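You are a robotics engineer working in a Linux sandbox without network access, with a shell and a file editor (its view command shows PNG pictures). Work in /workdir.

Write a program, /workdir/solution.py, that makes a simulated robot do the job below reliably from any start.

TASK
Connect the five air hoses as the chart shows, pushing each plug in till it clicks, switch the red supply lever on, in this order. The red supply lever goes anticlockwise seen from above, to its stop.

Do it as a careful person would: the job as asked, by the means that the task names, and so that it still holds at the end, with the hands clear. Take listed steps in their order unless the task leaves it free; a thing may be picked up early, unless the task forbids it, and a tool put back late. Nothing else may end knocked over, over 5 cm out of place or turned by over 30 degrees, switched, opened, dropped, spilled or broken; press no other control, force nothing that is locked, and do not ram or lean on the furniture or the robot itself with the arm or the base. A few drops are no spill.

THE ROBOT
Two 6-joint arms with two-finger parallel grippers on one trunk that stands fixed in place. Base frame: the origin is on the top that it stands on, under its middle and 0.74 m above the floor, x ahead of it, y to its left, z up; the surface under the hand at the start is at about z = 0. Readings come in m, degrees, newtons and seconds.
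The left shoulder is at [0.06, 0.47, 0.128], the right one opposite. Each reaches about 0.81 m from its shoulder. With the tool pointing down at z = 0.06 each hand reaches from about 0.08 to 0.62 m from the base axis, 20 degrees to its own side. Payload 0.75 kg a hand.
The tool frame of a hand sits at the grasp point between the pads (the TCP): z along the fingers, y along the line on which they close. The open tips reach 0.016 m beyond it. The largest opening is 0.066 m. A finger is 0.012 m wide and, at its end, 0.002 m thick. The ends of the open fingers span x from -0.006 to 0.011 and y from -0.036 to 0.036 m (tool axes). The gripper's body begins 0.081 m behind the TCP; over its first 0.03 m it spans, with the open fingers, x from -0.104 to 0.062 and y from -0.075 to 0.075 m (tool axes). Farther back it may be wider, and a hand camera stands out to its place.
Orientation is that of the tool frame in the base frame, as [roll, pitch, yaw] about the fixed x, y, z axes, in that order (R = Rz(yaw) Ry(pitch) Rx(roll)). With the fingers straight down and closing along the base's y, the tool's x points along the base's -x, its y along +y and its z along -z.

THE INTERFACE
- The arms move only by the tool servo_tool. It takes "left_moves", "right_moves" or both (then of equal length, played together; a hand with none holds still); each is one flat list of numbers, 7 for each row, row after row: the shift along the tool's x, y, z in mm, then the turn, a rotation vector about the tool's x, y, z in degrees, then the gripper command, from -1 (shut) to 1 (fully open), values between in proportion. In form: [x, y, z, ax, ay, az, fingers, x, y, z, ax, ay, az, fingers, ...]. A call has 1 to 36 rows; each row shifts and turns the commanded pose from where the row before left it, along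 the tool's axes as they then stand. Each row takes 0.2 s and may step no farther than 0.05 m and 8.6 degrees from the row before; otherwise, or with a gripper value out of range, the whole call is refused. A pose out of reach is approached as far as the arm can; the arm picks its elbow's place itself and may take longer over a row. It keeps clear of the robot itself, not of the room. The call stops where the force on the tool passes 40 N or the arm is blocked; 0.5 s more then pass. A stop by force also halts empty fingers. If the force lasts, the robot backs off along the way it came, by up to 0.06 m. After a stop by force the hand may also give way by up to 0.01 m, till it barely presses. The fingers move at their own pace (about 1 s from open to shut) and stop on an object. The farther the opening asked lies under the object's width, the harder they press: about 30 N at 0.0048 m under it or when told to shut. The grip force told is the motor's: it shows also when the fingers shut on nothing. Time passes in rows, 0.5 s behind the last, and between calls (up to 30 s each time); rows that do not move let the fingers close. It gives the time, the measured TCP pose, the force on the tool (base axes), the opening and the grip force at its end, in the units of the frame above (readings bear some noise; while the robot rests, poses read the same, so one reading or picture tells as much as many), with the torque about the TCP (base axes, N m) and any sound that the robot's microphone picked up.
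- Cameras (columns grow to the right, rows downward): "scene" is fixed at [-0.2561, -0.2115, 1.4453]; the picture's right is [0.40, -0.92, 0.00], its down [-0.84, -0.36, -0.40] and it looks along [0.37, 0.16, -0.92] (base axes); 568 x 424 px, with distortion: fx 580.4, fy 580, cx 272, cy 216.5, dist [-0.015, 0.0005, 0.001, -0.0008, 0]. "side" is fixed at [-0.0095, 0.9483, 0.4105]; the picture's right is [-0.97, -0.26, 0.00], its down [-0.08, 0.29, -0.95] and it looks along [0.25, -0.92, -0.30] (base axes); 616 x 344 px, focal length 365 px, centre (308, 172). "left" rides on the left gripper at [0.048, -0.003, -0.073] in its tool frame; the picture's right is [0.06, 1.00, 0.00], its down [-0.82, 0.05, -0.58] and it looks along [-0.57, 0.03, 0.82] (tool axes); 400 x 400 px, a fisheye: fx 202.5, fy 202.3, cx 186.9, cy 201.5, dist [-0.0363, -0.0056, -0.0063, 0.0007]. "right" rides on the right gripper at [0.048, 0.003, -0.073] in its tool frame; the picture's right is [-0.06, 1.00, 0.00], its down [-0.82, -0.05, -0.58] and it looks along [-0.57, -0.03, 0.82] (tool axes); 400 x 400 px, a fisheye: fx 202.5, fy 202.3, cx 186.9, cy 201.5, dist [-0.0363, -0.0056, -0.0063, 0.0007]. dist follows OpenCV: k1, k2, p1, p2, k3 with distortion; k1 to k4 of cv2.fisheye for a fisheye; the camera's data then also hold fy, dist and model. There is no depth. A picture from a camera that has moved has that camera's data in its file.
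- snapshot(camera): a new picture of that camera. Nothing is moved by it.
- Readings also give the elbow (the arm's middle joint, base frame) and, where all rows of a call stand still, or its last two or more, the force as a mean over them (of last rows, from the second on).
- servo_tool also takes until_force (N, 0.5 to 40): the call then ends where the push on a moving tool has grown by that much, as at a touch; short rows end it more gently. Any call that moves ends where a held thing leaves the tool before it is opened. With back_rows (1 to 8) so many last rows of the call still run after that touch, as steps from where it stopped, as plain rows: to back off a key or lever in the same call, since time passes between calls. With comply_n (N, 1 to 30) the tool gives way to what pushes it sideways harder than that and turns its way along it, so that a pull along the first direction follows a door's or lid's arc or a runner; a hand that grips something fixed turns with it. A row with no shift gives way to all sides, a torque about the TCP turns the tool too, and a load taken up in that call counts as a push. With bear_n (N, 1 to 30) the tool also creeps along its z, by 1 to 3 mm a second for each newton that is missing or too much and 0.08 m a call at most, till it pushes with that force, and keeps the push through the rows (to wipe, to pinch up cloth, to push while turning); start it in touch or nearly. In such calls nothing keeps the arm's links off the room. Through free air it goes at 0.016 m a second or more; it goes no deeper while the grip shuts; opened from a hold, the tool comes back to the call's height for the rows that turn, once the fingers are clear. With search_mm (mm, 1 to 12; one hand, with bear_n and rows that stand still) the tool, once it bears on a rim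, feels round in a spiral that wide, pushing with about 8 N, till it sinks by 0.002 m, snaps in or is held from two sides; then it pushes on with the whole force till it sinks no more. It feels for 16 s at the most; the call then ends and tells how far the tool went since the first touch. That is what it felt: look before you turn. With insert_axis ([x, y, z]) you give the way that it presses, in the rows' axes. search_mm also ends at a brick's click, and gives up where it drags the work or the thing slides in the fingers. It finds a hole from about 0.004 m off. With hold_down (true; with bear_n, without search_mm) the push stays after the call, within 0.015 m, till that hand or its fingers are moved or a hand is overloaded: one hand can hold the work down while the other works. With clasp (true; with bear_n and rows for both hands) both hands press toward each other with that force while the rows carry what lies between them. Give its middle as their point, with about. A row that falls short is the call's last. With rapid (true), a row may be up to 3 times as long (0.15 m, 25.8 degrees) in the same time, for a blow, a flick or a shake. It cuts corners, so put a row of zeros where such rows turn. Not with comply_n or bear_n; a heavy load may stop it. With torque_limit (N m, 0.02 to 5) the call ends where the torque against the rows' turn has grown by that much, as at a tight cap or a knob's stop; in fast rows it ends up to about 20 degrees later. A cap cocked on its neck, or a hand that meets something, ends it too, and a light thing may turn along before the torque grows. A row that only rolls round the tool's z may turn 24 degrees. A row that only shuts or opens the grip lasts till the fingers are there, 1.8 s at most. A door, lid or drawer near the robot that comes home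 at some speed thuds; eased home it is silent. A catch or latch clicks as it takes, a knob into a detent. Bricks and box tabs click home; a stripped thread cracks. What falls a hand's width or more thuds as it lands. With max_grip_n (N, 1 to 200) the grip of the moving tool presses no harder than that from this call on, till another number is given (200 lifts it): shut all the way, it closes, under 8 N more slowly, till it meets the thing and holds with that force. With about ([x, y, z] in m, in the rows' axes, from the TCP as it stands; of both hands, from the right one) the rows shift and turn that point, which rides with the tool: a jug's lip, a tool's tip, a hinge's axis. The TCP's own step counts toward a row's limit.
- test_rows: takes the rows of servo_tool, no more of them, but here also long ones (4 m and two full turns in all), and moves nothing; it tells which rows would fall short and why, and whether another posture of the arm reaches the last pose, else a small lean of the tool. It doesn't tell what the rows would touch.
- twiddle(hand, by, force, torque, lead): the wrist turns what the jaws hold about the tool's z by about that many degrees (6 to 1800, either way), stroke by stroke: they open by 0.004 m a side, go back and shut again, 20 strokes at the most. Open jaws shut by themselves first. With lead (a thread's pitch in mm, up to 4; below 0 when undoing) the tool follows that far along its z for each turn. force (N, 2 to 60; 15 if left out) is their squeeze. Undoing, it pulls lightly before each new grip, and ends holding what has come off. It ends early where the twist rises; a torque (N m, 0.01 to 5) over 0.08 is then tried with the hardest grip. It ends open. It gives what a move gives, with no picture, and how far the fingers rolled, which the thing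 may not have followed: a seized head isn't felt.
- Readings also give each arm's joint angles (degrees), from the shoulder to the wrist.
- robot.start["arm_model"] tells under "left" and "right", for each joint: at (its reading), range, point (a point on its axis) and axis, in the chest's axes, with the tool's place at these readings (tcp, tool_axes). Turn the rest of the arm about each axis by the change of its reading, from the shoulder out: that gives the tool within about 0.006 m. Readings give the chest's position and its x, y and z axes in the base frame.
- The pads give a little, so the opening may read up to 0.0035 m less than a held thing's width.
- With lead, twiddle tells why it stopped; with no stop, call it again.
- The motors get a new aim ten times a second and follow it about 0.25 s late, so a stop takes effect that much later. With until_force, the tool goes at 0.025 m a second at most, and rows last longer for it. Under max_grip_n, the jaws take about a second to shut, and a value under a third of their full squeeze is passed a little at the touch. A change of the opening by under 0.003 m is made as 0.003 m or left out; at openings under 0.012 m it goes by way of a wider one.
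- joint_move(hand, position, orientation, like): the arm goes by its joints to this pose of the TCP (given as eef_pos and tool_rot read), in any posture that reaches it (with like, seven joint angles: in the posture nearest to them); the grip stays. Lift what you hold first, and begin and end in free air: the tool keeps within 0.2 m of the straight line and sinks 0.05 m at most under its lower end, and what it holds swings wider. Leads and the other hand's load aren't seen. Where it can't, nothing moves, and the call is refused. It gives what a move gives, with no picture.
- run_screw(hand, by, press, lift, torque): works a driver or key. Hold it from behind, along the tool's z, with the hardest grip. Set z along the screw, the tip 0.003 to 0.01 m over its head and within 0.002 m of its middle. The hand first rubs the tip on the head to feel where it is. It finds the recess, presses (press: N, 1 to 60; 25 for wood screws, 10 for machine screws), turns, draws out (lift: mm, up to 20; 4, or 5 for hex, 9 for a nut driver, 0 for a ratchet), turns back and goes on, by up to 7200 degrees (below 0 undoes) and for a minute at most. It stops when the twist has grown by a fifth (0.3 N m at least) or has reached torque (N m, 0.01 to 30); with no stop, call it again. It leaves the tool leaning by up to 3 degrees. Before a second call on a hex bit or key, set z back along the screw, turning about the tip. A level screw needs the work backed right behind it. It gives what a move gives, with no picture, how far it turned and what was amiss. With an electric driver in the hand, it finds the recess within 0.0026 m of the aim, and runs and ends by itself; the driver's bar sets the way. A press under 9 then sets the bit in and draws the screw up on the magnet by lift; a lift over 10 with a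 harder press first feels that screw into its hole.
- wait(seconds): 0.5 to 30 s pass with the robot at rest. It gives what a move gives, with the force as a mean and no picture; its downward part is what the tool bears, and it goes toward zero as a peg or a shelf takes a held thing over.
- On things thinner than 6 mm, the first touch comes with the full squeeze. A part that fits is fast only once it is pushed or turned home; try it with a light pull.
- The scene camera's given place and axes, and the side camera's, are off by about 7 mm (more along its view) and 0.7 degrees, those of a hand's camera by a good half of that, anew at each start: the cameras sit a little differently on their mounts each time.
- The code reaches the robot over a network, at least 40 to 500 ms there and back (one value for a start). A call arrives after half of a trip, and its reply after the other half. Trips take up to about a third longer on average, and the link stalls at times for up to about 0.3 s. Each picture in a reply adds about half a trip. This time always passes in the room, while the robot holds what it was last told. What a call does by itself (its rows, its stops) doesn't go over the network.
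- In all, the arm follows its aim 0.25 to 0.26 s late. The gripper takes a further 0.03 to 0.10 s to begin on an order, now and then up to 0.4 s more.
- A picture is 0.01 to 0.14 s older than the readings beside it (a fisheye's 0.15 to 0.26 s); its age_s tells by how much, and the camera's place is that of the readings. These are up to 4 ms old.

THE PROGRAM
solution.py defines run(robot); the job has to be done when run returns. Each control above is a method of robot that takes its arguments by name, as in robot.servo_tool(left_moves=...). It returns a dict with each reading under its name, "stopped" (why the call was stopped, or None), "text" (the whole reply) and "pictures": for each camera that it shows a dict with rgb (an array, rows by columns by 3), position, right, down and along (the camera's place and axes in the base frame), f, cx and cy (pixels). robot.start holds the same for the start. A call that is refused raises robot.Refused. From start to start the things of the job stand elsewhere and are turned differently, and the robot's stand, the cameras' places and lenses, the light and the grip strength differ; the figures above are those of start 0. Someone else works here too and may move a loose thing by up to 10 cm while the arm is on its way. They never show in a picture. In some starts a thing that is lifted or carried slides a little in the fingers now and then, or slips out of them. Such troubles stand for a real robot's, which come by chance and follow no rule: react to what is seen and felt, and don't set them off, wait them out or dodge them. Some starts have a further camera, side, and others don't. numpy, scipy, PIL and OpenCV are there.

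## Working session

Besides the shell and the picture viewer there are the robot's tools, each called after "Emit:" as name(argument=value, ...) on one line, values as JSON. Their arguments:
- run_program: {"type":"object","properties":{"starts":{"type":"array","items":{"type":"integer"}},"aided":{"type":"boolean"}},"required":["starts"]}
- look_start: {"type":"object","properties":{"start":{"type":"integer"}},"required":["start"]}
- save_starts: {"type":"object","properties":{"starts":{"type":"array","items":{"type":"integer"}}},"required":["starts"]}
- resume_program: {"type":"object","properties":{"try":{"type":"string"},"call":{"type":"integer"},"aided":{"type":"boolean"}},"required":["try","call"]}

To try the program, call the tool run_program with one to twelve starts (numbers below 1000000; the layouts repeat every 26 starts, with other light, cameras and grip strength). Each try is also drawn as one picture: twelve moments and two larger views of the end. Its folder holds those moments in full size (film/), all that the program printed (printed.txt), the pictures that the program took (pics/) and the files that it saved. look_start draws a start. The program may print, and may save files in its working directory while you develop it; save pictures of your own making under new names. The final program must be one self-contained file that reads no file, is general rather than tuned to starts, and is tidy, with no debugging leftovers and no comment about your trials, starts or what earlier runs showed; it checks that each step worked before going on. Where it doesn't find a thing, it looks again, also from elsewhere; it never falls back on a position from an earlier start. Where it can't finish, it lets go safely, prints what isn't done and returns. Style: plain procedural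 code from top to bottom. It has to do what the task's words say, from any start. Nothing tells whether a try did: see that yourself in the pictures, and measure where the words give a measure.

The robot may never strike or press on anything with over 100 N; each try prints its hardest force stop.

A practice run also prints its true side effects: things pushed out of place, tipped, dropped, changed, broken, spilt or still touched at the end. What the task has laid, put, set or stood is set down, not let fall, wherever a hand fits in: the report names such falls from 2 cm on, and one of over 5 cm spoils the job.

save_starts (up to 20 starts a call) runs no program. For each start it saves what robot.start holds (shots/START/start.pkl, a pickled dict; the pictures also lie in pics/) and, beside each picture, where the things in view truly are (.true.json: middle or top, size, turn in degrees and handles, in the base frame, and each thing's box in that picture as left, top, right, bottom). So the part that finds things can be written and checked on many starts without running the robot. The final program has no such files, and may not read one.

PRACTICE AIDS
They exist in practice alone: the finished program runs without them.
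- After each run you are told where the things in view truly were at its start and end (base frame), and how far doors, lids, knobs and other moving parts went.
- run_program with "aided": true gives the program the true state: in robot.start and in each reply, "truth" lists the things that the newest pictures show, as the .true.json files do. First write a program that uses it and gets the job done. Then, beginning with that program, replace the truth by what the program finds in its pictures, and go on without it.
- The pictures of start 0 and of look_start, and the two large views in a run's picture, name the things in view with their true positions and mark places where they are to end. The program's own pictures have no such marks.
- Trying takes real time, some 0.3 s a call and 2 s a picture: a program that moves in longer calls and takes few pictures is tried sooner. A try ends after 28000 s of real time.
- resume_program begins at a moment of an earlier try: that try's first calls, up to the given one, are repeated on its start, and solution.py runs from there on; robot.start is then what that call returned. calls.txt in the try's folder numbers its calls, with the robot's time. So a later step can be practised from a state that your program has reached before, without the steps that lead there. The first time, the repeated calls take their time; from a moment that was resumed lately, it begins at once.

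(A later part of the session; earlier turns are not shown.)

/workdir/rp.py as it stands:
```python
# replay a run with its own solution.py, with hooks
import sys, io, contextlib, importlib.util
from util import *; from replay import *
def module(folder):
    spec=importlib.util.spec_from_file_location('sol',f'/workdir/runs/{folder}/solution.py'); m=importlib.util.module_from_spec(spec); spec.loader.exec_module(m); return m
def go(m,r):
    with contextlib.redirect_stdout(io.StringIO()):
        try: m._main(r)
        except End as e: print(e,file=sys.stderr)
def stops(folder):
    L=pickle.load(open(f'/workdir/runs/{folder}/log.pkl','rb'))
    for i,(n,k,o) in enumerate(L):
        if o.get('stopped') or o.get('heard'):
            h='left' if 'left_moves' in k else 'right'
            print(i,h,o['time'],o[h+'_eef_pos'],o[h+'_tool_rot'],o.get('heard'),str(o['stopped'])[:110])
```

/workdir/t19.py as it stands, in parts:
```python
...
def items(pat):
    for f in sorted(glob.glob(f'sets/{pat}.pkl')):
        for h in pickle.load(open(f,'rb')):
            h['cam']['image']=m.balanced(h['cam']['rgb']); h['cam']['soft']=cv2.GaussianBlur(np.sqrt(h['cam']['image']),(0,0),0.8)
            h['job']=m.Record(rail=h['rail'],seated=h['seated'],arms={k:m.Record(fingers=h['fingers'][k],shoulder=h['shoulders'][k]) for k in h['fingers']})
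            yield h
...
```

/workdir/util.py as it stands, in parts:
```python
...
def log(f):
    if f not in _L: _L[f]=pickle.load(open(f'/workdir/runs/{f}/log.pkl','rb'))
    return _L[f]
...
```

```bash
cd /workdir && cat src/30_calib.py dev.py devhelp.py build.py summ.py t15.py pics.py util.py
```

```text
# ---------------------------------------------------------------- calibration

ERROR_SPREAD = np.r_[np.radians([0.8, 0.7, 0.7, 2.0, 2.0, 2.5]), 0.004, 0.004, 0.006, np.radians([0.5] * 3)]


def calibrate(job):
    """Adjust both arms' errors, the rail's pose and the places of lying plugs to all sightings."""
    arms = [job.arms[hand] for hand in HANDS]
    guess = np.r_[arms[0].errors, arms[1].errors, job.rail, np.ravel([place[:2] for place in job.marks])]
    expected = np.r_[np.zeros(24), guess[24:]]
    spread = np.r_[ERROR_SPREAD, ERROR_SPREAD, 0.03, 0.03, 4.0, np.full(len(guess) - 27, 0.03)]
    ports = [[PORT_X, y, PORT_Z] for y in PORT_Y]
    known = {}

    def misfit(numbers):
        marks = numbers[27:].reshape(-1, 2)
        places = np.vstack([from_rail(numbers[24:27], ports), np.c_[marks, np.full(len(marks), LYING_Z)]])
        parts = []
        for arm, errors in zip(arms, numbers[:24].reshape(2, 12)):
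            views = [view for view in job.views if view.cam['hand'] == arm.hand]
            key = (arm.hand, errors.tobytes())
            if key not in known:
                known[key] = [true_camera(arm, view.cam, errors) for view in views]
            for view, cam in zip(views, known[key]):
                parts.append((project(cam, places[view.marks]) - view.pixels) / view.blur)
            if arm.corner_pixels and views:
                on_tool = placed_camera(arm, views[0].cam, np.zeros(3), np.eye(3), errors)
                parts.append((project(on_tool, FINGER_CORNERS) - arm.corner_pixels) / 0.5)
        pixels = np.concatenate([part.ravel() for part in parts])
        return np.r_[pixels / (1 + (pixels / 2.5) ** 2) ** 0.3, (numbers - expected) / spread]

    numbers = least_squares(misfit, guess, x_scale=spread, max_nfev=25, ftol=1e-4).x
    arms[0].errors, arms[1].errors, job.rail = numbers[:12], numbers[12:24], numbers[24:27]
    job.marks = [np.r_[xy, LYING_Z] for xy in numbers[27:].reshape(-1, 2)]


def add_view(job, cam, marks, pixels, blur):
    """Note where landmarks were seen: the ports come first in their numbering, then job.marks."""
    if len(marks):
        job.views.append(Record(cam=cam, marks=list(marks), pixels=np.array(pixels), blur=blur))


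def sight_ports(job, cam):
    """Note the bores that a picture shows between the fingers."""
    ports, pixels = [], []
    for port in range(len(PORT_Y)):
        place = port_place(job.rail, port)
        if port not in job.seated and abs(unit(place - cam['position']) @ cam['right']) < 0.5:
            for _, pixel, score in find_bores(cam, job.rail, place, 0.016, 0.016)[:1]:
                if score > 0.68:
                    ports.append(port)
                    pixels.append(pixel)
    add_view(job, cam, ports, pixels, 0.5)
    return len(ports)


def sight_valve_end(job, cam, ports):
    """Tell two neighbouring ports by this: only one of them sits on the blue block."""
    middle = (port_place(job.rail, ports[0]) + port_place(job.rail, ports[1])) / 2
    bores = [bore for bore in find_bores(cam, job.rail, middle, 0.1, 0.035) if bore[2] > 0.68]
    bores.sort(key=lambda bore: -to_rail(job.rail, bore[0])[1])
    blue = colour_maps(cam['image'], 3)['blue']
    beside = np.array([[[0.01, y, z] for y in (-0.014, 0.014) for z in (-0.008, 0.0)]]) @ attitude(job.rail[2]).T
    on_blue = [sample(cam, blue, bore[0] + beside).mean() > 0.4 for bore in bores]
    wanted = [MAIN_VALVE[0][1] < PORT_Y[port] < MAIN_VALVE[1][1] for port in ports]
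    for i in range(len(bores) - 1):
        gap = np.linalg.norm(bores[i][0] - bores[i + 1][0]) / (PORT_Y[ports[0]] - PORT_Y[ports[1]])
        if on_blue[i:i + 2] == wanted and 0.7 < gap < 1.4:
            add_view(job, cam, ports, [bores[i][1], bores[i + 1][1]], 0.5)
            return True
    return False


def look_from(job, arm, place, yaw=0.0, pitch=0.0):
    """Go there over the top of everything with open fingers and take a picture."""
    arm.opening, angles = FULL_OPENING, (yaw, 0, pitch)
    legs = [(place, angles, 0.045)]
    if min(arm.place[2], place[2]) < 0.13 and np.linalg.norm((arm.place - place)[:2]) > 0.16:
        legs = [([*arm.place[:2], max(arm.place[2], 0.15)], arm.angles, 0.045),
                ([*place[:2], max(place[2], 0.15)], angles, 0.045)] + legs
    move(job, arm, *legs, rest=2)
    return snapshot(job, arm)


def lookout(arm):
    """Where a hand waits out of the other's way and sees its half of the bench."""
    return np.array([0.27, 0.28 * arm.side, 0.28])


def find_rail(job):
    for arm in job.arms.values():
        move(job, arm, ([0.27, 0.31 * arm.side, 0.33], (0, 0, 0), 0.045))
    scene = dict(job.robot.snapshot(camera='scene')['pictures']['scene'])
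    job.scene = dict(scene, image=balanced(scene['rgb']))
    job.rail = find_main_valve(job.scene)
    for place in ([0.30, 0.08, 0.3], [0.38, 0.12, 0.32], [0.24, 0.02, 0.3]):
        if job.rail is None:
            job.rail = find_main_valve(look_from(job, job.arms['left'], np.array(place)))
    if job.rail is None:
        raise Unfinished('the valve rail was not found')


def survey(job):
    """Calibrate each hand along its part of the rail, then on the plugs seen from several sides."""
    pictures = []
    for arm, ends, others in ((job.arms['left'], (3, 4), (0, 2, 5)), (job.arms['right'], (7, 8), (9, 6))):
        def before(y, back, height):
            place = from_rail(job.rail, [PORT_X - back, y, height])
            return within_reach(arm, place, (0, 0, 0))

        middle, cams = (PORT_Y[ends[0]] + PORT_Y[ends[1]]) / 2, []
        for aside, back in ((0, 0.09), (0.03, 0.11), (-0.03, 0.11), (0, 0.07), (0.06, 0.09), (-0.06, 0.09)):
            cams.append(look_from(job, arm, before(middle + aside, back, 0.085), job.rail[2]))
            if sight_valve_end(job, cams[-1], ends):
                break
        else:
            raise Unfinished('the ports were not found')
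        calibrate(job)
        stops = [(PORT_Y[port], 0.06, 0.07, 0) for port in others[::-1]]
        stops += [(PORT_Y[others[0]] - 0.05 * arm.side, 0.14, 0.13, -25), (middle, 0.14, 0.13, 25)]
        for y, back, height, yaw in stops:
            cams.append(look_from(job, arm, before(y, back, height), job.rail[2] + yaw * arm.side))
            if sight_ports(job, cams[-1]):
                calibrate(job)
        for x, y, yaw in ((0.2, 0.06, 100), (0.2, 0.1, -10), (0.26, 0.27, -100)):
            cams.append(look_from(job, arm, np.array([x, y * arm.side, 0.2]), yaw * arm.side))
        cams.append(look_from(job, arm, lookout(arm), 0, LOOKOUT_PITCH))
        learn_fingers(arm, cams)
        calibrate(job)
        pictures += cams
    colours = []
    for cam in pictures:
        cam = true_camera(job.arms[cam['hand']], cam)
        plugs = [plug for plug in find_plugs(job, cam) if plug.plain]
        marks = []
        for plug in plugs:
            near = [i for i, place in enumerate(job.marks)
                    if colours[i] == plug.colour and np.linalg.norm(place - plug.place) < 0.03]
            if not near:
                colours.append(plug.colour)
                job.marks.append(plug.place)
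            marks.append(len(PORT_Y) + (near[0] if near else len(colours) - 1))
        add_view(job, cam, marks, [plug.pixel for plug in plugs], 0.7)
    calibrate(job)


# ---- development wrapper (not part of the final program)
import pickle as _pickle, time as _time, traceback as _traceback, contextlib as _ctx, io as _io
class _Log:
    def __init__(s, robot):
        s.r = robot; s.start = robot.start; s.Refused = robot.Refused; s.log = [('start', {}, robot.start)]; s.truth = robot.start.get('truth')
    def __getattr__(s, name):
        f = getattr(s.r, name)
        def call(**k):
            out = f(**k); s.log.append((name, k, out))
            if out.get('truth'): s.truth = out['truth']
            if name == 'snapshot': print('   [pic %d %s]' % (len(s.log) - 1, k['camera']))
            return out
        return call
_main = run
def run(robot):
    r = _Log(robot); t = _time.process_time(); w = _time.time(); out = _io.StringIO()
    np.set_printoptions(suppress=True, linewidth=200, legacy='1.25')
    with _ctx.redirect_stdout(out):
        try:
            _main(r)
        except Exception:
            print(_traceback.format_exc())
    _pickle.dump(r.log, open('log.pkl', 'wb'))
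    text = out.getvalue(); open('dev.txt', 'w').write(text)
    print('seated %d notseated %d stops %d |' % (text.count('has clicked'), text.count('NOT SEATED'), text.count('STOPPED')), text.strip().splitlines()[-1][:150],
          '| cpu %.0f wall %.0f calls %d' % (_time.process_time() - t, _time.time() - w, len(r.log)))
def check_truth(job,held):
    T=job.robot.truth
    if not T: return ''
    lever=[t for t in T if 'lever' in t['name']]
    if lever: job.pivot=np.array(lever[0]['pivot'])
    place,axes=tool_pose(held.arm); d=axes@held_axes(held.numbers)[:,0]; est=place+axes@held.numbers[:3]+0.0083*d
    c=[t for t in T if t['name']==held.colour+' hose plug']
    if not c or not hasattr(job,'pivot'): return ''
    t=min(c,key=lambda t:np.linalg.norm(t['centre']-est))
    return 'TRUTH err %s pitch err %.1f'%(((to_rail(job.rail,est)-(t['centre']-job.pivot*[1,1,0]))*1000).round(1),np.degrees(np.arcsin(d[2]))-(t['tilt']-90))
def mm(v): return (np.asarray(v)*1000).round(1)
import sys,glob
mode=sys.argv[1]
t=''.join(open(f).read() for f in sorted(glob.glob('/workdir/src/*.py')))
open('/workdir/core.py','w').write(t+'\n\n'+open('/workdir/devhelp.py').read())
for extra in sys.argv[2:]: t+='\n\n'+open(extra).read()
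if mode=='dev': t+='\n\n'+open('/workdir/devhelp.py').read()+open('/workdir/dev.py').read()
else: t=''.join(l for l in t.splitlines(True) if not l.rstrip().endswith('#dev'))
open('/workdir/solution.py','w').write(t)
compile(t,'solution.py','exec')
# compact story of a run: one line for each move
import sys,re
for f in sys.argv[1:]:
    print('==',f); L=open(f'/workdir/runs/{f}/dev.txt').read().splitlines(); cur=''; pics=[]; last=''; pre=''; presses=[]
    def flush_press():
        global cur,presses
        if presses:
            m=max(presses,key=lambda p:p[0]); cur+=' P(%dN,%.0f%s)'%(m[0],max(p[1] for p in presses),'!' if presses[-1][2] else ''); presses=[]
    for l in L:
        s=l.strip()
        if s.startswith('press'):
            g=re.match(r'press \S+ (\d+) \[\s*(\S+)',s); presses.append((int(g[1]),float(g[2]),'SNAP' in s)); continue
        if s.startswith('[pic'): last=s.split()[1]; continue
        if not s.startswith('STOPPED'): flush_press()
        if re.match(r'\d+ (left|right)',s):
            print(cur); s=re.sub(r'array|grasp |cost |\(|\)','',s); s=re.sub(r'\s+',' ',s); s=re.sub(r'\b0\.','.',s); s=re.sub(r'(\d)\. ',r'\1 ',s)
            cur=pre+'#'+last+' '+s.replace('left','L').replace('right','R'); pre=''
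        elif s.startswith('look'): pre+='' if s.split()[1]=='3' else 'look'+s.split()[1]+' '
        elif s.startswith('closer'): pre+='(gone %s #%s) '%(s.split()[1],last) if s.endswith('None') else '+'
        elif s.startswith('down'):
            g=re.search(r'gap (\S+).*?(width (\S+))? ?lifted (\S+)',s); cur+=(' w%s/%s'%(g[3],g[4]) if g and g[4]!='17.0' else '') if g else ' '+s[:60]
        elif s.startswith('held'):
            g=re.search(r'\] \[\s*(\S+)\s+(\S+)',s); cur+=' h#%s(%s)'%(last,'%.0f'%float(g[2]) if 'True' in s else 'UNSEEN')
        elif s.startswith('STOPPED'): cur+=' STOP<%s>'%' '.join(s.split()[3:8])
        elif s.startswith('NOT'): cur+=' FAIL'
        elif s.startswith('not seen'): cur+=' notseen#%s %s'%(last,s[9:])
        elif s.startswith('again'): cur+=' regrip'
        elif s.startswith(('Not done','All five','Traceback','lever now')): cur+='\n'+s[:100]
    print(cur)
from rp import *
from scipy.spatial.transform import Rotation as R
np.set_printoptions(precision=1,suppress=True,linewidth=200)
f=sys.argv[1]; a,b=map(int,sys.argv[2:4])
L=pickle.load(open(f'/workdir/runs/{f}/log.pkl','rb'))
cmd={h:[np.array(L[0][2][h+'_eef_pos']),R.from_euler('xyz',L[0][2][h+'_tool_rot'],degrees=True)] for h in('left','right')}
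for i,(n,k,o) in enumerate(L):
    for h in cmd:
        if n=='joint_move' and k['hand']==h: cmd[h]=[np.array(k['position']),R.from_euler('xyz',k['orientation'],degrees=True)]
        if h+'_moves' in k or (n=='joint_move' and k['hand']==h):
            rows=np.reshape(k.get(h+'_moves',[]),(-1,7))
            for r in rows: cmd[h]=[cmd[h][0]+cmd[h][1].apply(r[:3]/1000),cmd[h][1]*R.from_rotvec(r[3:6],degrees=True)]
            if a<=i<=b: print(i,h[0],len(rows),'pos',np.array(o[h+'_eef_pos'])*1000,'cmd-read',(cmd[h][0]-o[h+'_eef_pos'])*1000,(cmd[h][1]*R.from_euler('xyz',o[h+'_tool_rot'],degrees=True).inv()).as_rotvec(degrees=True),'F',np.array(o[h+'_ft_force']),'w%.1f'%(o[h+'_gripper_width']*1000),o.get('heard') or '',str(o['stopped'] or '')[:40])
# python3 pics.py folder:i,j,k folder:i ...  [-s scale] [-n cols]
from util import *; import sys
a=sys.argv[1:]; s=1.0; n=3; crop=None
if '-s' in a: i=a.index('-s'); s=float(a[i+1]); del a[i:i+2]
if '-n' in a: i=a.index('-n'); n=int(a[i+1]); del a[i:i+2]
if '-c' in a: a.remove('-c'); crop=(slice(110,290),slice(120,260))
ims=[]
for x in a:
    f,I=x.split(':')
    for i in I.split(','):
        im=pic(f,int(i)); im=up(im[crop] if crop else im,s).copy(); cv2.putText(im,f[-2:]+' '+i,(2,14),0,0.5,(255,255,0),1); ims.append(im)
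save('a',grid(ims,n))
import cv2, numpy as np, pickle, json
def load(s):
    return pickle.load(open(f'/workdir/shots/{s}/start.pkl','rb'))
def truth(s,cam='scene'):
    return json.load(open(f'/workdir/shots/{s}/pics/000_{cam}.true.json'))['things']
def save(name,rgb):
    cv2.imwrite('/workdir/v/'+name+'.png',cv2.cvtColor(np.ascontiguousarray(rgb),cv2.COLOR_RGB2BGR))
def up(im,k,interp=cv2.INTER_CUBIC):
    return cv2.resize(im,None,fx=k,fy=k,interpolation=interp)
def grid(ims,n):
    h=max(i.shape[0] for i in ims); w=max(i.shape[1] for i in ims)
    r=(len(ims)+n-1)//n
    out=np.zeros((r*h,n*w,3),np.uint8)
    for k,i in enumerate(ims):
        out[(k//n)*h:(k//n)*h+i.shape[0],(k%n)*w:(k%n)*w+i.shape[1]]=i
    return out
def rd(p):
    return cv2.cvtColor(cv2.imread(p),cv2.COLOR_BGR2RGB)
_L={}
def log(f):
    if f not in _L: _L[f]=pickle.load(open(f'/workdir/runs/{f}/log.pkl','rb'))
    return _L[f]
def pic(f,i):
    n,k,o=log(f)[i]; return o['pictures'][k['camera']]['rgb']
```

```bash
cd /workdir && python3 summ.py 012_start0 012_start3 012_start5 012_start12
```

```text
== 012_start0

+#49 87 L yellow [.165 .371] [65 12 10.] .038 1.6 -4.2 -> START 2 wNone/38.0
+#65 114 L green [ .319 -.024] [-89 . 10.] .038 .2 -3.7 -> SUPPLY P1 h#76(12) P(22N,15!)
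look7 +#110 205 L red [.221 .137] [-117 . 10.] .038 1.3 -2.0 -> [ .177, -.03 ], -65
+#130 239 L yellow [.164 .37 ] [75 12 20.] .038 3.4 -2.4 -> START 2 down [ 0.4 -0.   7.6] gap 7.4 [ 1.  -2.1  1.9] width 12.9   
++#149 276 R black [ .289 -.305] [-92 . 10.] .038 .4 .6 -> CYLINDER B w16.8/16.8 h#160(10) P(8N,4) h#168(3) P(30N,10) regrip P(22N,15!)
+#200 354 R black [.252 .036] [62 . 10.] .038 4.1 2.1 -> MAIN 2 w16.8/16.8 h#211(6) STOP<stopped in row 4 (right> P(22N,10) FAIL
+#235 418 R black [ .046 -.13 ] [134 . 10.] .038 .0 .0 -> MAIN 2 h#246(7) STOP<stopped in row 4 (right> P(22N,10) FAIL
+#269 483 R blue [ .211 -.279] [-90 . 10.] .038 .8 .8 -> MAIN 1 h#280(8) P(8N,4) h#287(10) STOP<stopped in row 5 (right> P(18N,11) FAIL
+#308 556 L blue [.263 .046] [87 . 10.] .038 .1 -.1 -> SUPPLY P2 h#319(8) P(22N,16!)
++#341 616 L yellow [.161 .372] [61 12 .] .038 6.6 .7 -> START 2 wNone/38.0
++#360 654 R black [ .073 -.157] [196 . 10.] .038 .5 3.5 -> MAIN 2 w16.8/16.8 h#371(8) STOP<stopped in row 4 (right> P(22N,11) FAIL
++#399 730 R blue [ .24 -.134] [-77 . 10.] .038 .6 -.4 -> MAIN 1 h#410(8) STOP<stopped in row 3 (right> P(22N,12) FAIL
+#433 788 L blue [ .275 -.087] [-36 . 20.] .038 .5 -1.5 -> MAIN 1 h#444(18) P(8N,1) h#452(17) P(8N,-0) h#460(17) P(8N,0) h#467(17) STOP<stopped in row 4 (left> P(22N,12) FAIL
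+#489 889 L blue [.027 .224] [-196 . 10.] .038 .0 .0 -> MAIN 1 h#500(7) STOP<stopped in row 4 (left> P(22N,10) FAIL
+#523 956 R red [ .176 -.031] [-82 . 10.] .038 .1 .5 -> CYLINDER A h#534(8) STOP<stopped in row 3 (right> P(26N,11) FAIL
+#558 1019 L green [.165 .185] [88 . 10.] .038 .2 -2.5 -> START 1 h#568(7) P(30N,17!)
+#589 1068 L red [.148 .131] [73 . 10.] .038 .4 .4 -> MAIN 4 h#600(7) STOP<stopped in row 3 (left> P(22N,16!)
+#618 1114 R red [ .289 -.131] [-39 . 10.] .038 .1 -.9 -> CYLINDER A w16.8/16.8 h#629(11) P(8N,8) h#638(9) STOP<stopped in row 3 (right> P(30N,10) FAIL
+#662 1187 L yellow [.088 .029] [-102 -12 10.] .038 3.0 1.0 -> [ .137, -.06 ], -93 w16.6/16.6
+#682 1221 L yellow [.15 .29] [93 . 10.] .038 .0 -2.4 -> START 2 h#692(11) P(8N,4) h#701(1) h#703(1) P(30N,12) regrip P(22N,16!)
+#735 1299 L yellow [.144 .067] [-111 . 10.] .038 .2 -.8 -> MAIN 14 h#746(11) STOP<stopped in row 3 (left> P(26N,11) FAIL
+#770 1361 L yellow [.099 .125] [-105 . 10.] .038 .3 .3 -> MAIN 14 w16.8/16.8 h#781(11) P(22N,15!)
+#799 1409 R red [ .166 -.241] [-87 . 10.] .038 .3 .9 -> CYLINDER A h#810(16) P(26N,16!)
+#830 1461 R black [ .037 -.18 ] [134 . 10.] .038 .0 2.0 -> MAIN 2 h#841(10) P(22N,16!)
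+#860 1514 L blue [.023 .162] [-171 . 10.] .038 .1 1.1 -> MAIN 1 h#871(7) P(8N,2) h#879(5) STOP<stopped in row 4 (left> P(22N,10) FAIL
Not done: not connected: blue hose to MAIN 1; the supply lever is left off
== 012_start3

+#49 103 L yellow [.111 .277] [86 . 10.] .038 .4 -4.2 -> START 2 w17.2/17.2 h#59(11) P(8N,3) h#69(-1) h#71(6) P(22N,14!)
look4 +#94 188 L green [ .281 -.038] [-91 12 10.] .038 1.9 -3.1 -> SUPPLY P1 w16.4/16.4 h#105(8) P(22N,16!)
look4 +#128 258 R blue [ .262 -.115] [99 . 10.] .038 1.2 -.6 -> SUPPLY P2 w16.8/16.8 h#139(6) FAIL
look4 +#158 325 R blue [ .145 -.307] [-62 . 20.] .038 1.0 -2.0 -> MAIN 1 w16.8/16.8 FAIL
look4 ++#185 381 R blue [ .214 -.1 ] [91 . 10.] .038 1.0 1.0 -> SUPPLY P2 w16.8/16.8 h#196(7) FAIL
look4 ++#220 458 L blue [.126 .071] [57 . 10.] .038 1.3 1.4 -> SUPPLY P2 w16.8/16.8 h#231(9) P(22N,16!)
+#250 516 L green [.251 .353] [106 . 10.] .038 1.9 2.9 -> START 1 w17.5/17.5 notseen#257 score 0.44 body 0.32 hose 0.00
+#271 557 L green [.246 .373] [77 . 10.] .038 3.0 2.8 -> START 1 w17.2/17.2 h#282(12) P(8N,2) h#290(3) h#292(4) P(8N,4) h#301(1) P(8N,-0) h#308(-41) FAIL
+#323 655 L black [ .209 -.02 ] [-116 . 10.] .038 .3 -.4 -> [.085, .12 ], 93 w16.8/16.8
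+#343 697 R black [ .099 -.227] [-81 . 10.] .038 .8 -2.3 -> CYLINDER B w16.8/16.8 h#353(8) P(30N,14) regrip P(26N,19!)
++#392 786 L blue [ .186 -.136] [-79 . 20.] .038 5.3 5.3 -> MAIN 1 w16.8/16.8 h#403(49) FAIL
+#418 838 R red [.195 .101] [-58 12 .] .038 6.7 1.2 -> CYLINDER A w16.8/16.8 STOP<stopped in row 12 (right> FAIL STOP<stopped in row 5 (right>
+#441 888 L red [.198 .242] [46 . 10.] .038 2.2 1.2 -> MAIN 4 w16.8/16.8 h#453(8) STOP<stopped in row 5 (left> P(18N,11) FAIL
look5 +#481 976 L green [.16 .323] [42 . 10.] .038 2.0 -1.2 -> START 1 w16.8/16.8 h#492(7) P(8N,2) h#501(4) P(30N,11) regrip P(26N,18!)
+#536 1071 R blue [ .176 -.145] [-53 . 10.] .038 .3 3.3 -> MAIN 1 w14.8/14.8 h#547(25) P(8N,0) h#556(26) P(8N,-1) h#565(23) STOP<stopped in row 4 (right> P(22N,12) FAIL
look12 ++#630 1286 L red [.194 .189] [49 . 10.] .026 4.3 4.3 -> MAIN 4 w16.8/16.8 h#641(7) STOP<stopped in row 5 (left> P(18N,11) FAIL
look12 +++#707 1474 R blue [ .138 -.119] [-76 . 10.] .038 1.0 4.7 -> [ .187, -.139], -45 w14.8/14.8
+#727 1512 L yellow [ .208 -.026] [-45 . 10.] .038 1.3 1.3 -> MAIN 14 w17.2/17.2 h#738(4) h#740(-38) FAIL
Not done: not connected: blue hose to MAIN 1, yellow hose to MAIN 14, red hose to MAIN 4, red hose t
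== 012_start5

look7 +#67 133 L blue [.118 .064] [-91 . 10.] .038 1.2 -2.7 -> [.251, .27 ], 76
+#87 170 R black [ .334 -.028] [ 86 -12 10.] .026 4.8 .1 -> MAIN 2 w16.6/16.6 h#98(7) P(22N,17!)
look5 ++#127 248 L yellow [.176 .307] [88 . 10.] .038 .3 -1.3 -> START 2 h#138(8) P(18N,16!)
look7 +#174 343 L green [.317 .097] [-85 . 10.] .026 4.1 1.2 -> SUPPLY P1 h#185(7) P(30N,12) regrip P(22N,17!)
look7 +#233 451 R black [ .288 -.339] [-67 . 10.] .038 .7 -.3 -> CYLINDER B h#244(9) P(30N,18!)
look6 +#278 537 R red [.291 .012] [-88 . .] .038 3.4 2.0 -> CYLINDER A h#289(-1) P(18N,16!)
look6 +#316 613 L blue [ .121 -.055] [-105 . 10.] .038 1.8 1.8 -> MAIN 1 h#327(9) STOP<stopped in row 4 (left> P(22N,15!)
+#346 662 L red [.27 .173] [85 . 10.] .026 3.7 1.7 -> MAIN 4 h#357(9) STOP<stopped in row 3 (left> P(22N,10) FAIL
+#383 727 L green [.282 .393] [69 . 10.] .038 1.0 -.0 -> START 1 h#394(7) P(8N,4) h#403(8) P(30N,9) regrip P(26N,16!)
+#436 808 L blue [.194 .15 ] [70 . 10.] .038 .6 -.4 -> SUPPLY P2 h#447(19) STOP<stopped in row 3 (left> P(30N,11) FAIL
+#473 873 R red [.189 .118] [135 -12 10.] .038 1.6 -7.0 -> MAIN 4 w14.7/14.7 FAIL
+#494 912 L yellow [.215 .071] [-90 . 10.] .038 .7 -1.3 -> MAIN 14 h#505(12) P(22N,15!)
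++#529 977 R red [ .046 -.181] [231 . 10.] .038 2.8 2.8 -> MAIN 4 w14.7/14.7 h#541(9) P(8N,1) h#550(11) STOP<stopped in row 4 (right> P(22N,15!)
+#567 1042 L blue [ .111 -.166] [ 16 -24 .] .038 4.7 -2.4 -> [.16, .25], 75 w14.9/14.9
+#588 1081 L blue [.162 .242] [90 . 10.] .038 .3 -1.0 -> SUPPLY P2 h#599(8) STOP<stopped in row 3 (left> P(30N,17!)
lever now 92.5
All five hoses are connected and the supply is on.
== 012_start12

look6 +#59 124 L yellow [.236 .516] [77 . 10.] .038 .0 -5.8 -> START 2 h#74(8) P(13N,26) h#92(7) STOP<stopped in row 3 (left> FAIL
+#108 214 L green [.236 .406] [86 . 10.] .038 .2 -5.5 -> START 1 h#119(7) P(30N,18!)
+#139 270 R blue [ .186 -.131] [92 . 10.] .038 .2 -3.8 -> [.117, .09 ], 62
look6 +#170 338 L green [.212 .05 ] [-30 . 10.] .038 .0 -.7 -> SUPPLY P1 h#181(8) P(30N,19!)
+#205 399 L red [.013 .304] [-82 . .] .038 .5 -2.1 -> [.157, .15 ], 65
+#225 438 R blue [ .147 -.247] [-66 . 10.] .031 2.7 1.7 -> MAIN 1 h#236(12) P(8N,4) h#244(3) h#247(4) P(8N,4) h#255(2) STOP<stopped in row 5 (right> P(18N,11) FAIL
+#281 543 L yellow [ .19 -.031] [-44 . 10.] .038 .1 -.7 -> MAIN 14 h#292(11) P(22N,15!)
+#312 599 R red [ .077 -.148] [-80 . .] .038 1.0 -1.3 -> CYLINDER A h#323(-4) P(8N,1) h#330(-4) STOP<stopped in row 3 (right> P(30N,10) FAIL
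+#355 674 L black [.139 . ] [-96 . 10.] .038 .1 -.2 -> [.077, .21 ], 95
+#375 714 R blue [ .147 -.193] [-66 . 10.] .038 .4 .4 -> MAIN 1 h#386(9) P(8N,2) h#395(5) P(8N,2) h#408(4) P(8N,-0) h#416(2) P(8N,-0) h#424(1) P(8N,0) FAIL
+#447 849 L red [.15 .154] [43 . 10.] .038 1.7 .7 -> MAIN 4 h#458(9) STOP<stopped in row 5 (left> P(18N,10) FAIL
look4 +#482 917 R red [.159 .008] [20 . 10.] .038 .8 -.2 -> MAIN 4 h#493(8) STOP<stopped in row 4 (right> P(22N,10) FAIL
look6 +#528 1008 L black [.032 .167] [61 . 10.] .038 1.0 -1.4 -> MAIN 2 h#539(7) STOP<stopped in row 5 (left> P(18N,12) FAIL
+#560 1068 R red [ .159 -.137] [-18 . 10.] .038 .0 .0 -> MAIN 4 w14.8/14.8 h#571(14) P(8N,-1) h#584(15) P(8N,-1) h#597(14) P(8N,-1) h#608(15) P(8N,-1) h#617(15) STOP<stopped in row 4 (right> P(22N,15!)
+#637 1207 R black [ .123 -.147] [-80 . 10.] .038 2.0 -.3 -> CYLINDER B h#648(9) P(22N,17!)
+#667 1260 R red [ .154 -.023] [-95 -12 -15.] .038 2.8 -4.7 -> [ .103, -.249], -60 w16.3/16.3
+#688 1307 R black [ .054 -.061] [123 -12 20.] .038 2.1 -1.8 -> MAIN 2 w16.3/16.3 h#699(19) P(8N,2) h#711(18) P(8N,0) h#722(15) P(8N,1) h#732(15) P(8N,1) h#744(15) STOP<stopped in row 4 (right> P(22N,11) FAIL
+#768 1459 R red [ .055 -.21 ] [31 . 10.] .038 1.5 -1.3 -> [ .139, -.252], -20 w16.6/16.6
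+#789 1504 R blue [ .139 -.055] [117 . 10.] .038 .0 -1.5 -> [.157, . ], 70
Not done: not connected: blue hose to SUPPLY P2, blue hose to MAIN 1, yellow hose to START 2, red ho
```

```bash
cd /workdir && python3 t15.py 012_start0 211 226; echo; python3 t15.py 012_start0 246 260; echo; python3 t15.py 012_start0 568 584; python3 - <<'E'
from util import *
L=log('012_start0')
n=0
for i,(nm,k,o) in enumerate(L):
    if isinstance(o,dict) and o.get('stopped'):
        n+=1
        if n<3:
            print(i,o['text'][:900]); print(np.reshape([v for kk,v in k.items() if 'moves' in kk][0],(-1,7)).round(1))
E
```

```text
212 r 6 pos [330.7 -69.4  56.3] cmd-read [3.8 2.9 7.4] [ 0.9 -1.  -0.1] F [-4.8 -9.6 -1. ] w16.8  
213 r 7 pos [331.4 -69.4  58.4] cmd-read [3.8 2.7 6.4] [ 0.9 -0.9 -0.1] F [-4.9 -8.3 -0.9] w16.8  
214 r 7 pos [331.9 -69.8  57.5] cmd-read [3.5 2.9 6.5] [ 0.9 -0.9  0. ] F [-6.1 -8.8 -0.6] w16.8  
215 r 5 pos [339.4 -69.2  56.8] cmd-read [7.6 2.4 7.2] [ 1.3 -1.3  0.1] F [ -8.9 -11.5   0.5] w16.8  
216 r 3 pos [340.8 -69.3  56.9] cmd-read [15.4 -3.9  8.3] [ 1.3 -1.7 -1. ] F [-6.4 -2.6  1.6] w16.8  
217 r 4 pos [341.5 -69.3  56.8] cmd-read [ 27.3 -10.7   9.5] [ 1.2 -2.3 -2.3] F [-14.5  -7.8  -1.6] w16.8  
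218 r 4 pos [345.6 -69.6  57. ] cmd-read [ 37.7 -19.4  10.8] [ 1.  -2.6 -4.2] F [-16.7  -5.1  -0.4] w16.8  
219 r 4 pos [345.6 -69.3  57.1] cmd-read [ 55.4 -29.5  12.2] [ 1.1 -3.5 -5.7] F [-24.2  -6.9   0.9] w16.8  
220 r 4 pos [345.9 -69.9  56.8] cmd-read [ 65.7 -36.8  13.7] [ 1.2 -4.2 -6.9] F [-3.4 -5.9 -5.2] w16.8  stopped in row 4 (right hand): the arm w
221 r 5 pos [307.1 -70.1  50.3] cmd-read [ 65.2 -32.2  17.4] [ 1.8 -4.5 -6.8] F [ 5.8 10.6 -0.6] w16.8  
222 r 24 pos [  54.1 -140.    52.5] cmd-read [57.6 -1.5 -6.9] [ 1.4 -3.4 -6.5] F [-0.5  3.5 -3. ] w16.8  
223 r 3 pos [  53.8 -138.1   47.6] cmd-read [ 58.5  -3.3 -12.6] [ 0.7 -3.3 -6.7] F [-0.1  1.1  3.5] w16.8  
224 r 5 pos [  51.7 -140.8   23.7] cmd-read [ 59.3  -2.7 -12.8] [ 0.6 -3.4 -6.9] F [0.9 1.5 3.9] w16.8  
225 r 4 pos [  51.1 -140.7   16.9] cmd-read [ 59.7  -2.8 -13.1] [ 0.6 -3.3 -6.9] F [0.2 1.5 3.3] w16.8  
226 r 1 pos [  50.7 -140.9   16.8] cmd-read [ 60.1  -2.6 -13. ] [ 0.6 -3.4 -7. ] F [ 0.  -3.   0.2] w27.8  

247 r 6 pos [337.8 -70.5  56.7] cmd-read [3.  3.9 7. ] [ 0.7 -0.7  0. ] F [-5.1 -9.2 -1.6] w17.0  
248 r 7 pos [338.4 -69.9  57.7] cmd-read [2.3 4.  6.6] [ 0.7 -0.6  0. ] F [-5.2 -8.5 -0.2] w17.0  
249 r 5 pos [345.2 -68.8  58. ] cmd-read [6.8 3.  6.3] [ 1. -1.  0.] F [ -9.1 -12.3   1.8] w17.0  
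250 r 3 pos [346.1 -69.   58.2] cmd-read [14.7 -3.4  7.2] [ 1.  -1.6 -1.3] F [-7.1 -4.   1.6] w17.0  
251 r 4 pos [347.4 -68.7  57.9] cmd-read [ 25.5 -10.6   8.7] [ 0.9 -2.1 -2.1] F [-14.   -8.7   0.3] w17.0  
252 r 4 pos [350.8 -68.7  57.7] cmd-read [ 37.2 -19.7  10.4] [ 0.7 -2.3 -3.7] F [-16.9  -4.1  -0.2] w17.0  
253 r 4 pos [350.8 -68.4  57.9] cmd-read [ 54.2 -29.9  11.8] [ 0.9 -3.2 -5.5] F [-22.4  -6.7   0.5] w17.0  
254 r 4 pos [351.1 -69.1  57.6] cmd-read [ 64.5 -37.2  13.3] [ 1.2 -4.  -6.7] F [-3.6 -6.7 -4. ] w16.8  stopped in row 4 (right hand): the arm w
255 r 5 pos [311.9 -68.9  51. ] cmd-read [ 64.5 -33.2  17.3] [ 1.8 -4.4 -6.5] F [ 7.  11.6 -1. ] w17.0  
256 r 25 pos [  37.9 -181.1   54.4] cmd-read [ 51.3   3.1 -10.4] [ 0.9 -3.2 -6.5] F [ 0.1 -5.6 -1.4] w17.0  
257 r 3 pos [  37.6 -177.    47.2] cmd-read [ 52.2  -0.9 -13.8] [ 0.4 -3.2 -6.5] F [1.  1.3 3.8] w17.0  
258 r 5 pos [  34.5 -177.2   24.6] cmd-read [ 53.1  -1.7 -14.8] [ 0.3 -3.  -6.3] F [1.  2.2 3.8] w17.0  
259 r 4 pos [  33.6 -179.7   16.8] cmd-read [ 53.6  -0.7 -14.8] [ 0.4 -3.1 -6.9] F [0.5 1.1 4.3] w17.0  
260 r 1 pos [  32.7 -180.3   17. ] cmd-read [ 54.5  -0.1 -15. ] [ 0.5 -3.3 -6.9] F [-0.2  2.6 -0.3] w28.1  

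569 l 6 pos [334.3 263.3  55. ] cmd-read [ 3.5 -2.   4. ] [-0.3 -0.4  0.3] F [-4.5  3.6  0. ] w17.0  
570 l 7 pos [335.7 261.6  56.9] cmd-read [ 3.5 -1.9  4. ] [-0.3 -0.4  0.3] F [-4.7  3.5 -0.6] w17.0  
571 l 5 pos [343.7 261.4  57.2] cmd-read [ 7.7 -1.6  3.7] [-0.5 -0.9  0.1] F [-10.5   6.7   3.8] w17.0  
572 l 3 pos [345.1 261.6  57.3] cmd-read [8.8 0.8 5. ] [-0.4 -1.3  0.5] F [-7.3  0.9  2.6] w17.0  
573 l 3 pos [346.1 261.6  57.1] cmd-read [14.   3.5  6.8] [-0.5 -1.8  1. ] F [-11.7   4.4   2.1] w17.0  
574 l 3 pos [349.2 261.8  57. ] cmd-read [17.8  6.8  8.8] [-0.6 -2.3  1.8] F [-16.9   2.1  -0.1] w17.0  
575 l 3 pos [350.5 261.5  57. ] cmd-read [25.6 10.9 10.8] [-0.7 -3.1  2.1] F [-24.1   4.7   1.8] w17.0  
576 l 3 pos [351.3 261.6  56.9] cmd-read [30.8 14.  12.5] [-1.  -3.9  2.6] F [-26.5   3.1   3.2] w17.0  
577 l 3 pos [352.5 261.7  56.7] cmd-read [34.9 17.1 14.4] [-1.1 -4.6  3.5] F [-30.6   3.4   1.1] w16.8  
578 l 3 pos [356.4 262.1  56.5] cmd-read [36.9 20.  16.3] [-1.  -4.7  3.8] F [-32.1   2.   -1.5] w17.0 snap 
579 l 11 pos [356.5 261.7  56.4] cmd-read [ 0.5 -1.8  4.5] [-0.2 -0.4  0.4] F [-0.9  1.9 -4.1] w17.0  
580 l 1 pos [355.3 261.2  56.4] cmd-read [ 1.7 -1.3  4.5] [-0.4 -0.5 -0.2] F [-1.7  1.7 -0.3] w28.1  
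581 l 3 pos [336.3 263.1  70.6] cmd-read [ 3.  -3.1 10.3] [-1.2 -1.4  0.1] F [ 1.3  0.5 -4.4] w28.1  
582 l 14 pos [197.1  80.3 212.9] cmd-read [ 0.8 -2.2  5.1] [-0.5 -0.   0.2] F [-3.2  9.  -3.7] w66.0  
584 l 13 pos [273.1 276.1 271.8] cmd-read [-2.2  3.2  6.5] [-0.6 -0.7  0.3] F [ 6.1 -5.2  2.9] w66.0  
137 time: 249.1
left_eef_pos: [0.1724, 0.3602, 0.0525]
left_tool_rot: [167.2, 21.1, -112.1]
left_ft_force: [-0.5, -0.5, 0.9]
left_torque: [0.18, 0.05, 0.01]
left_gripper_width: 0.0
left_gripper_force: 23.1
left_joint angles: [56.4, -10.2, 0.0, 141.9, -10.0, 71.2, 131.8]
left_elbow: [0.063, 0.4651, 0.4341]
right_eef_pos: [0.2685, -0.2855, 0.2745]
right_tool_rot: [-177.1, -18.8, 178.7]
right_ft_force: [-1.7, -0.2, -0.7]
right_torque: [-0.03, -0.01, 0.03]
right_gripper_width: 0.066
right_gripper_force: 0.1
right_joint angles: [35.3, -4.4, 0.0, 88.4, 9.5, 112.8, 38.4]
right_elbow: [0.09, -0.449, 0.432]
left joints allow a turn about the tool's z of: [300.0, -40.0]
chest position: [-0.0001, 0.0, 0.1282]
chest axes: [[1.0, 0.0, 0.0], [0.0, 1.0, 0.0], [0.0, 0.0, 1.0]]
stopped in row 3 (left hand): the held thing left the tool; the commanded pose is now the measured one
[[ -0.7  -0.2 -12.9   0.   -0.   -0.1  -1. ]
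 [ -0.7  -0.2 -12.9   0.   -0.   -0.1  -1. ]
 [ -0.7  -0.2 -12.9   0.   -0.   -0.1  -1. ]
 [ -0.7  -0.2 -12.9   0.   -0.   -0.1  -1. ]
 [  0.    0.    0.    0.    0.    0.   -1. ]]
220 time: 385.0
left_eef_pos: [0.2717, 0.2793, 0.2744]
left_tool_rot: [178.4, -17.3, 179.3]
left_ft_force: [-0.5, 0.6, -0.4]
left_mean force: [-0.48, 0.11, 0.41]
left_torque: [0.01, 0.01, -0.02]
left_gripper_width: 0.066
left_gripper_force: 0.2
left_joint angles: [36.0, -4.3, 0.0, 87.9, 9.2, 111.3, 37.2]
left_elbow: [0.09, 0.4482, 0.4322]
right_eef_pos: [0.3459, -0.0699, 0.0568]
right_tool_rot: [-176.9, 5.3, -178.9]
right_ft_force: [-3.4, -5.9, -5.2]
right_mean force: [-29.43, -10.68, -0.36]
right_torque: [0.27, -0.08, 0.07]
right_gripper_width: 0.0168
right_gripper_force: 30.2
right_joint angles: [57.0, 31.3, 0.0, 77.9, -6.5, 70.6, 58.1]
right_elbow: [0.1729, -0.2971, 0.3542]
right joints allow a turn about the tool's z of: [110.0, -230.0]
chest position: [-0.0001, 0.0, 0.1282]
chest axes: [[1.0, 0.0, -0.0001], [0.0, 1.0, 0.0], [0.0001, 0.0, 1.0]]
stops so far: 1
stopped in row 4 (right han
[[-5.6 -3.5  0.4  0.1 -0.3  0.6 -1. ]
 [-5.7 -3.5  0.4  0.1 -0.3  0.6 -1. ]
 [ 0.   0.   0.  -0.   0.   0.  -1. ]
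 [ 0.   0.   0.   0.   0.   0.  -1. ]]
```

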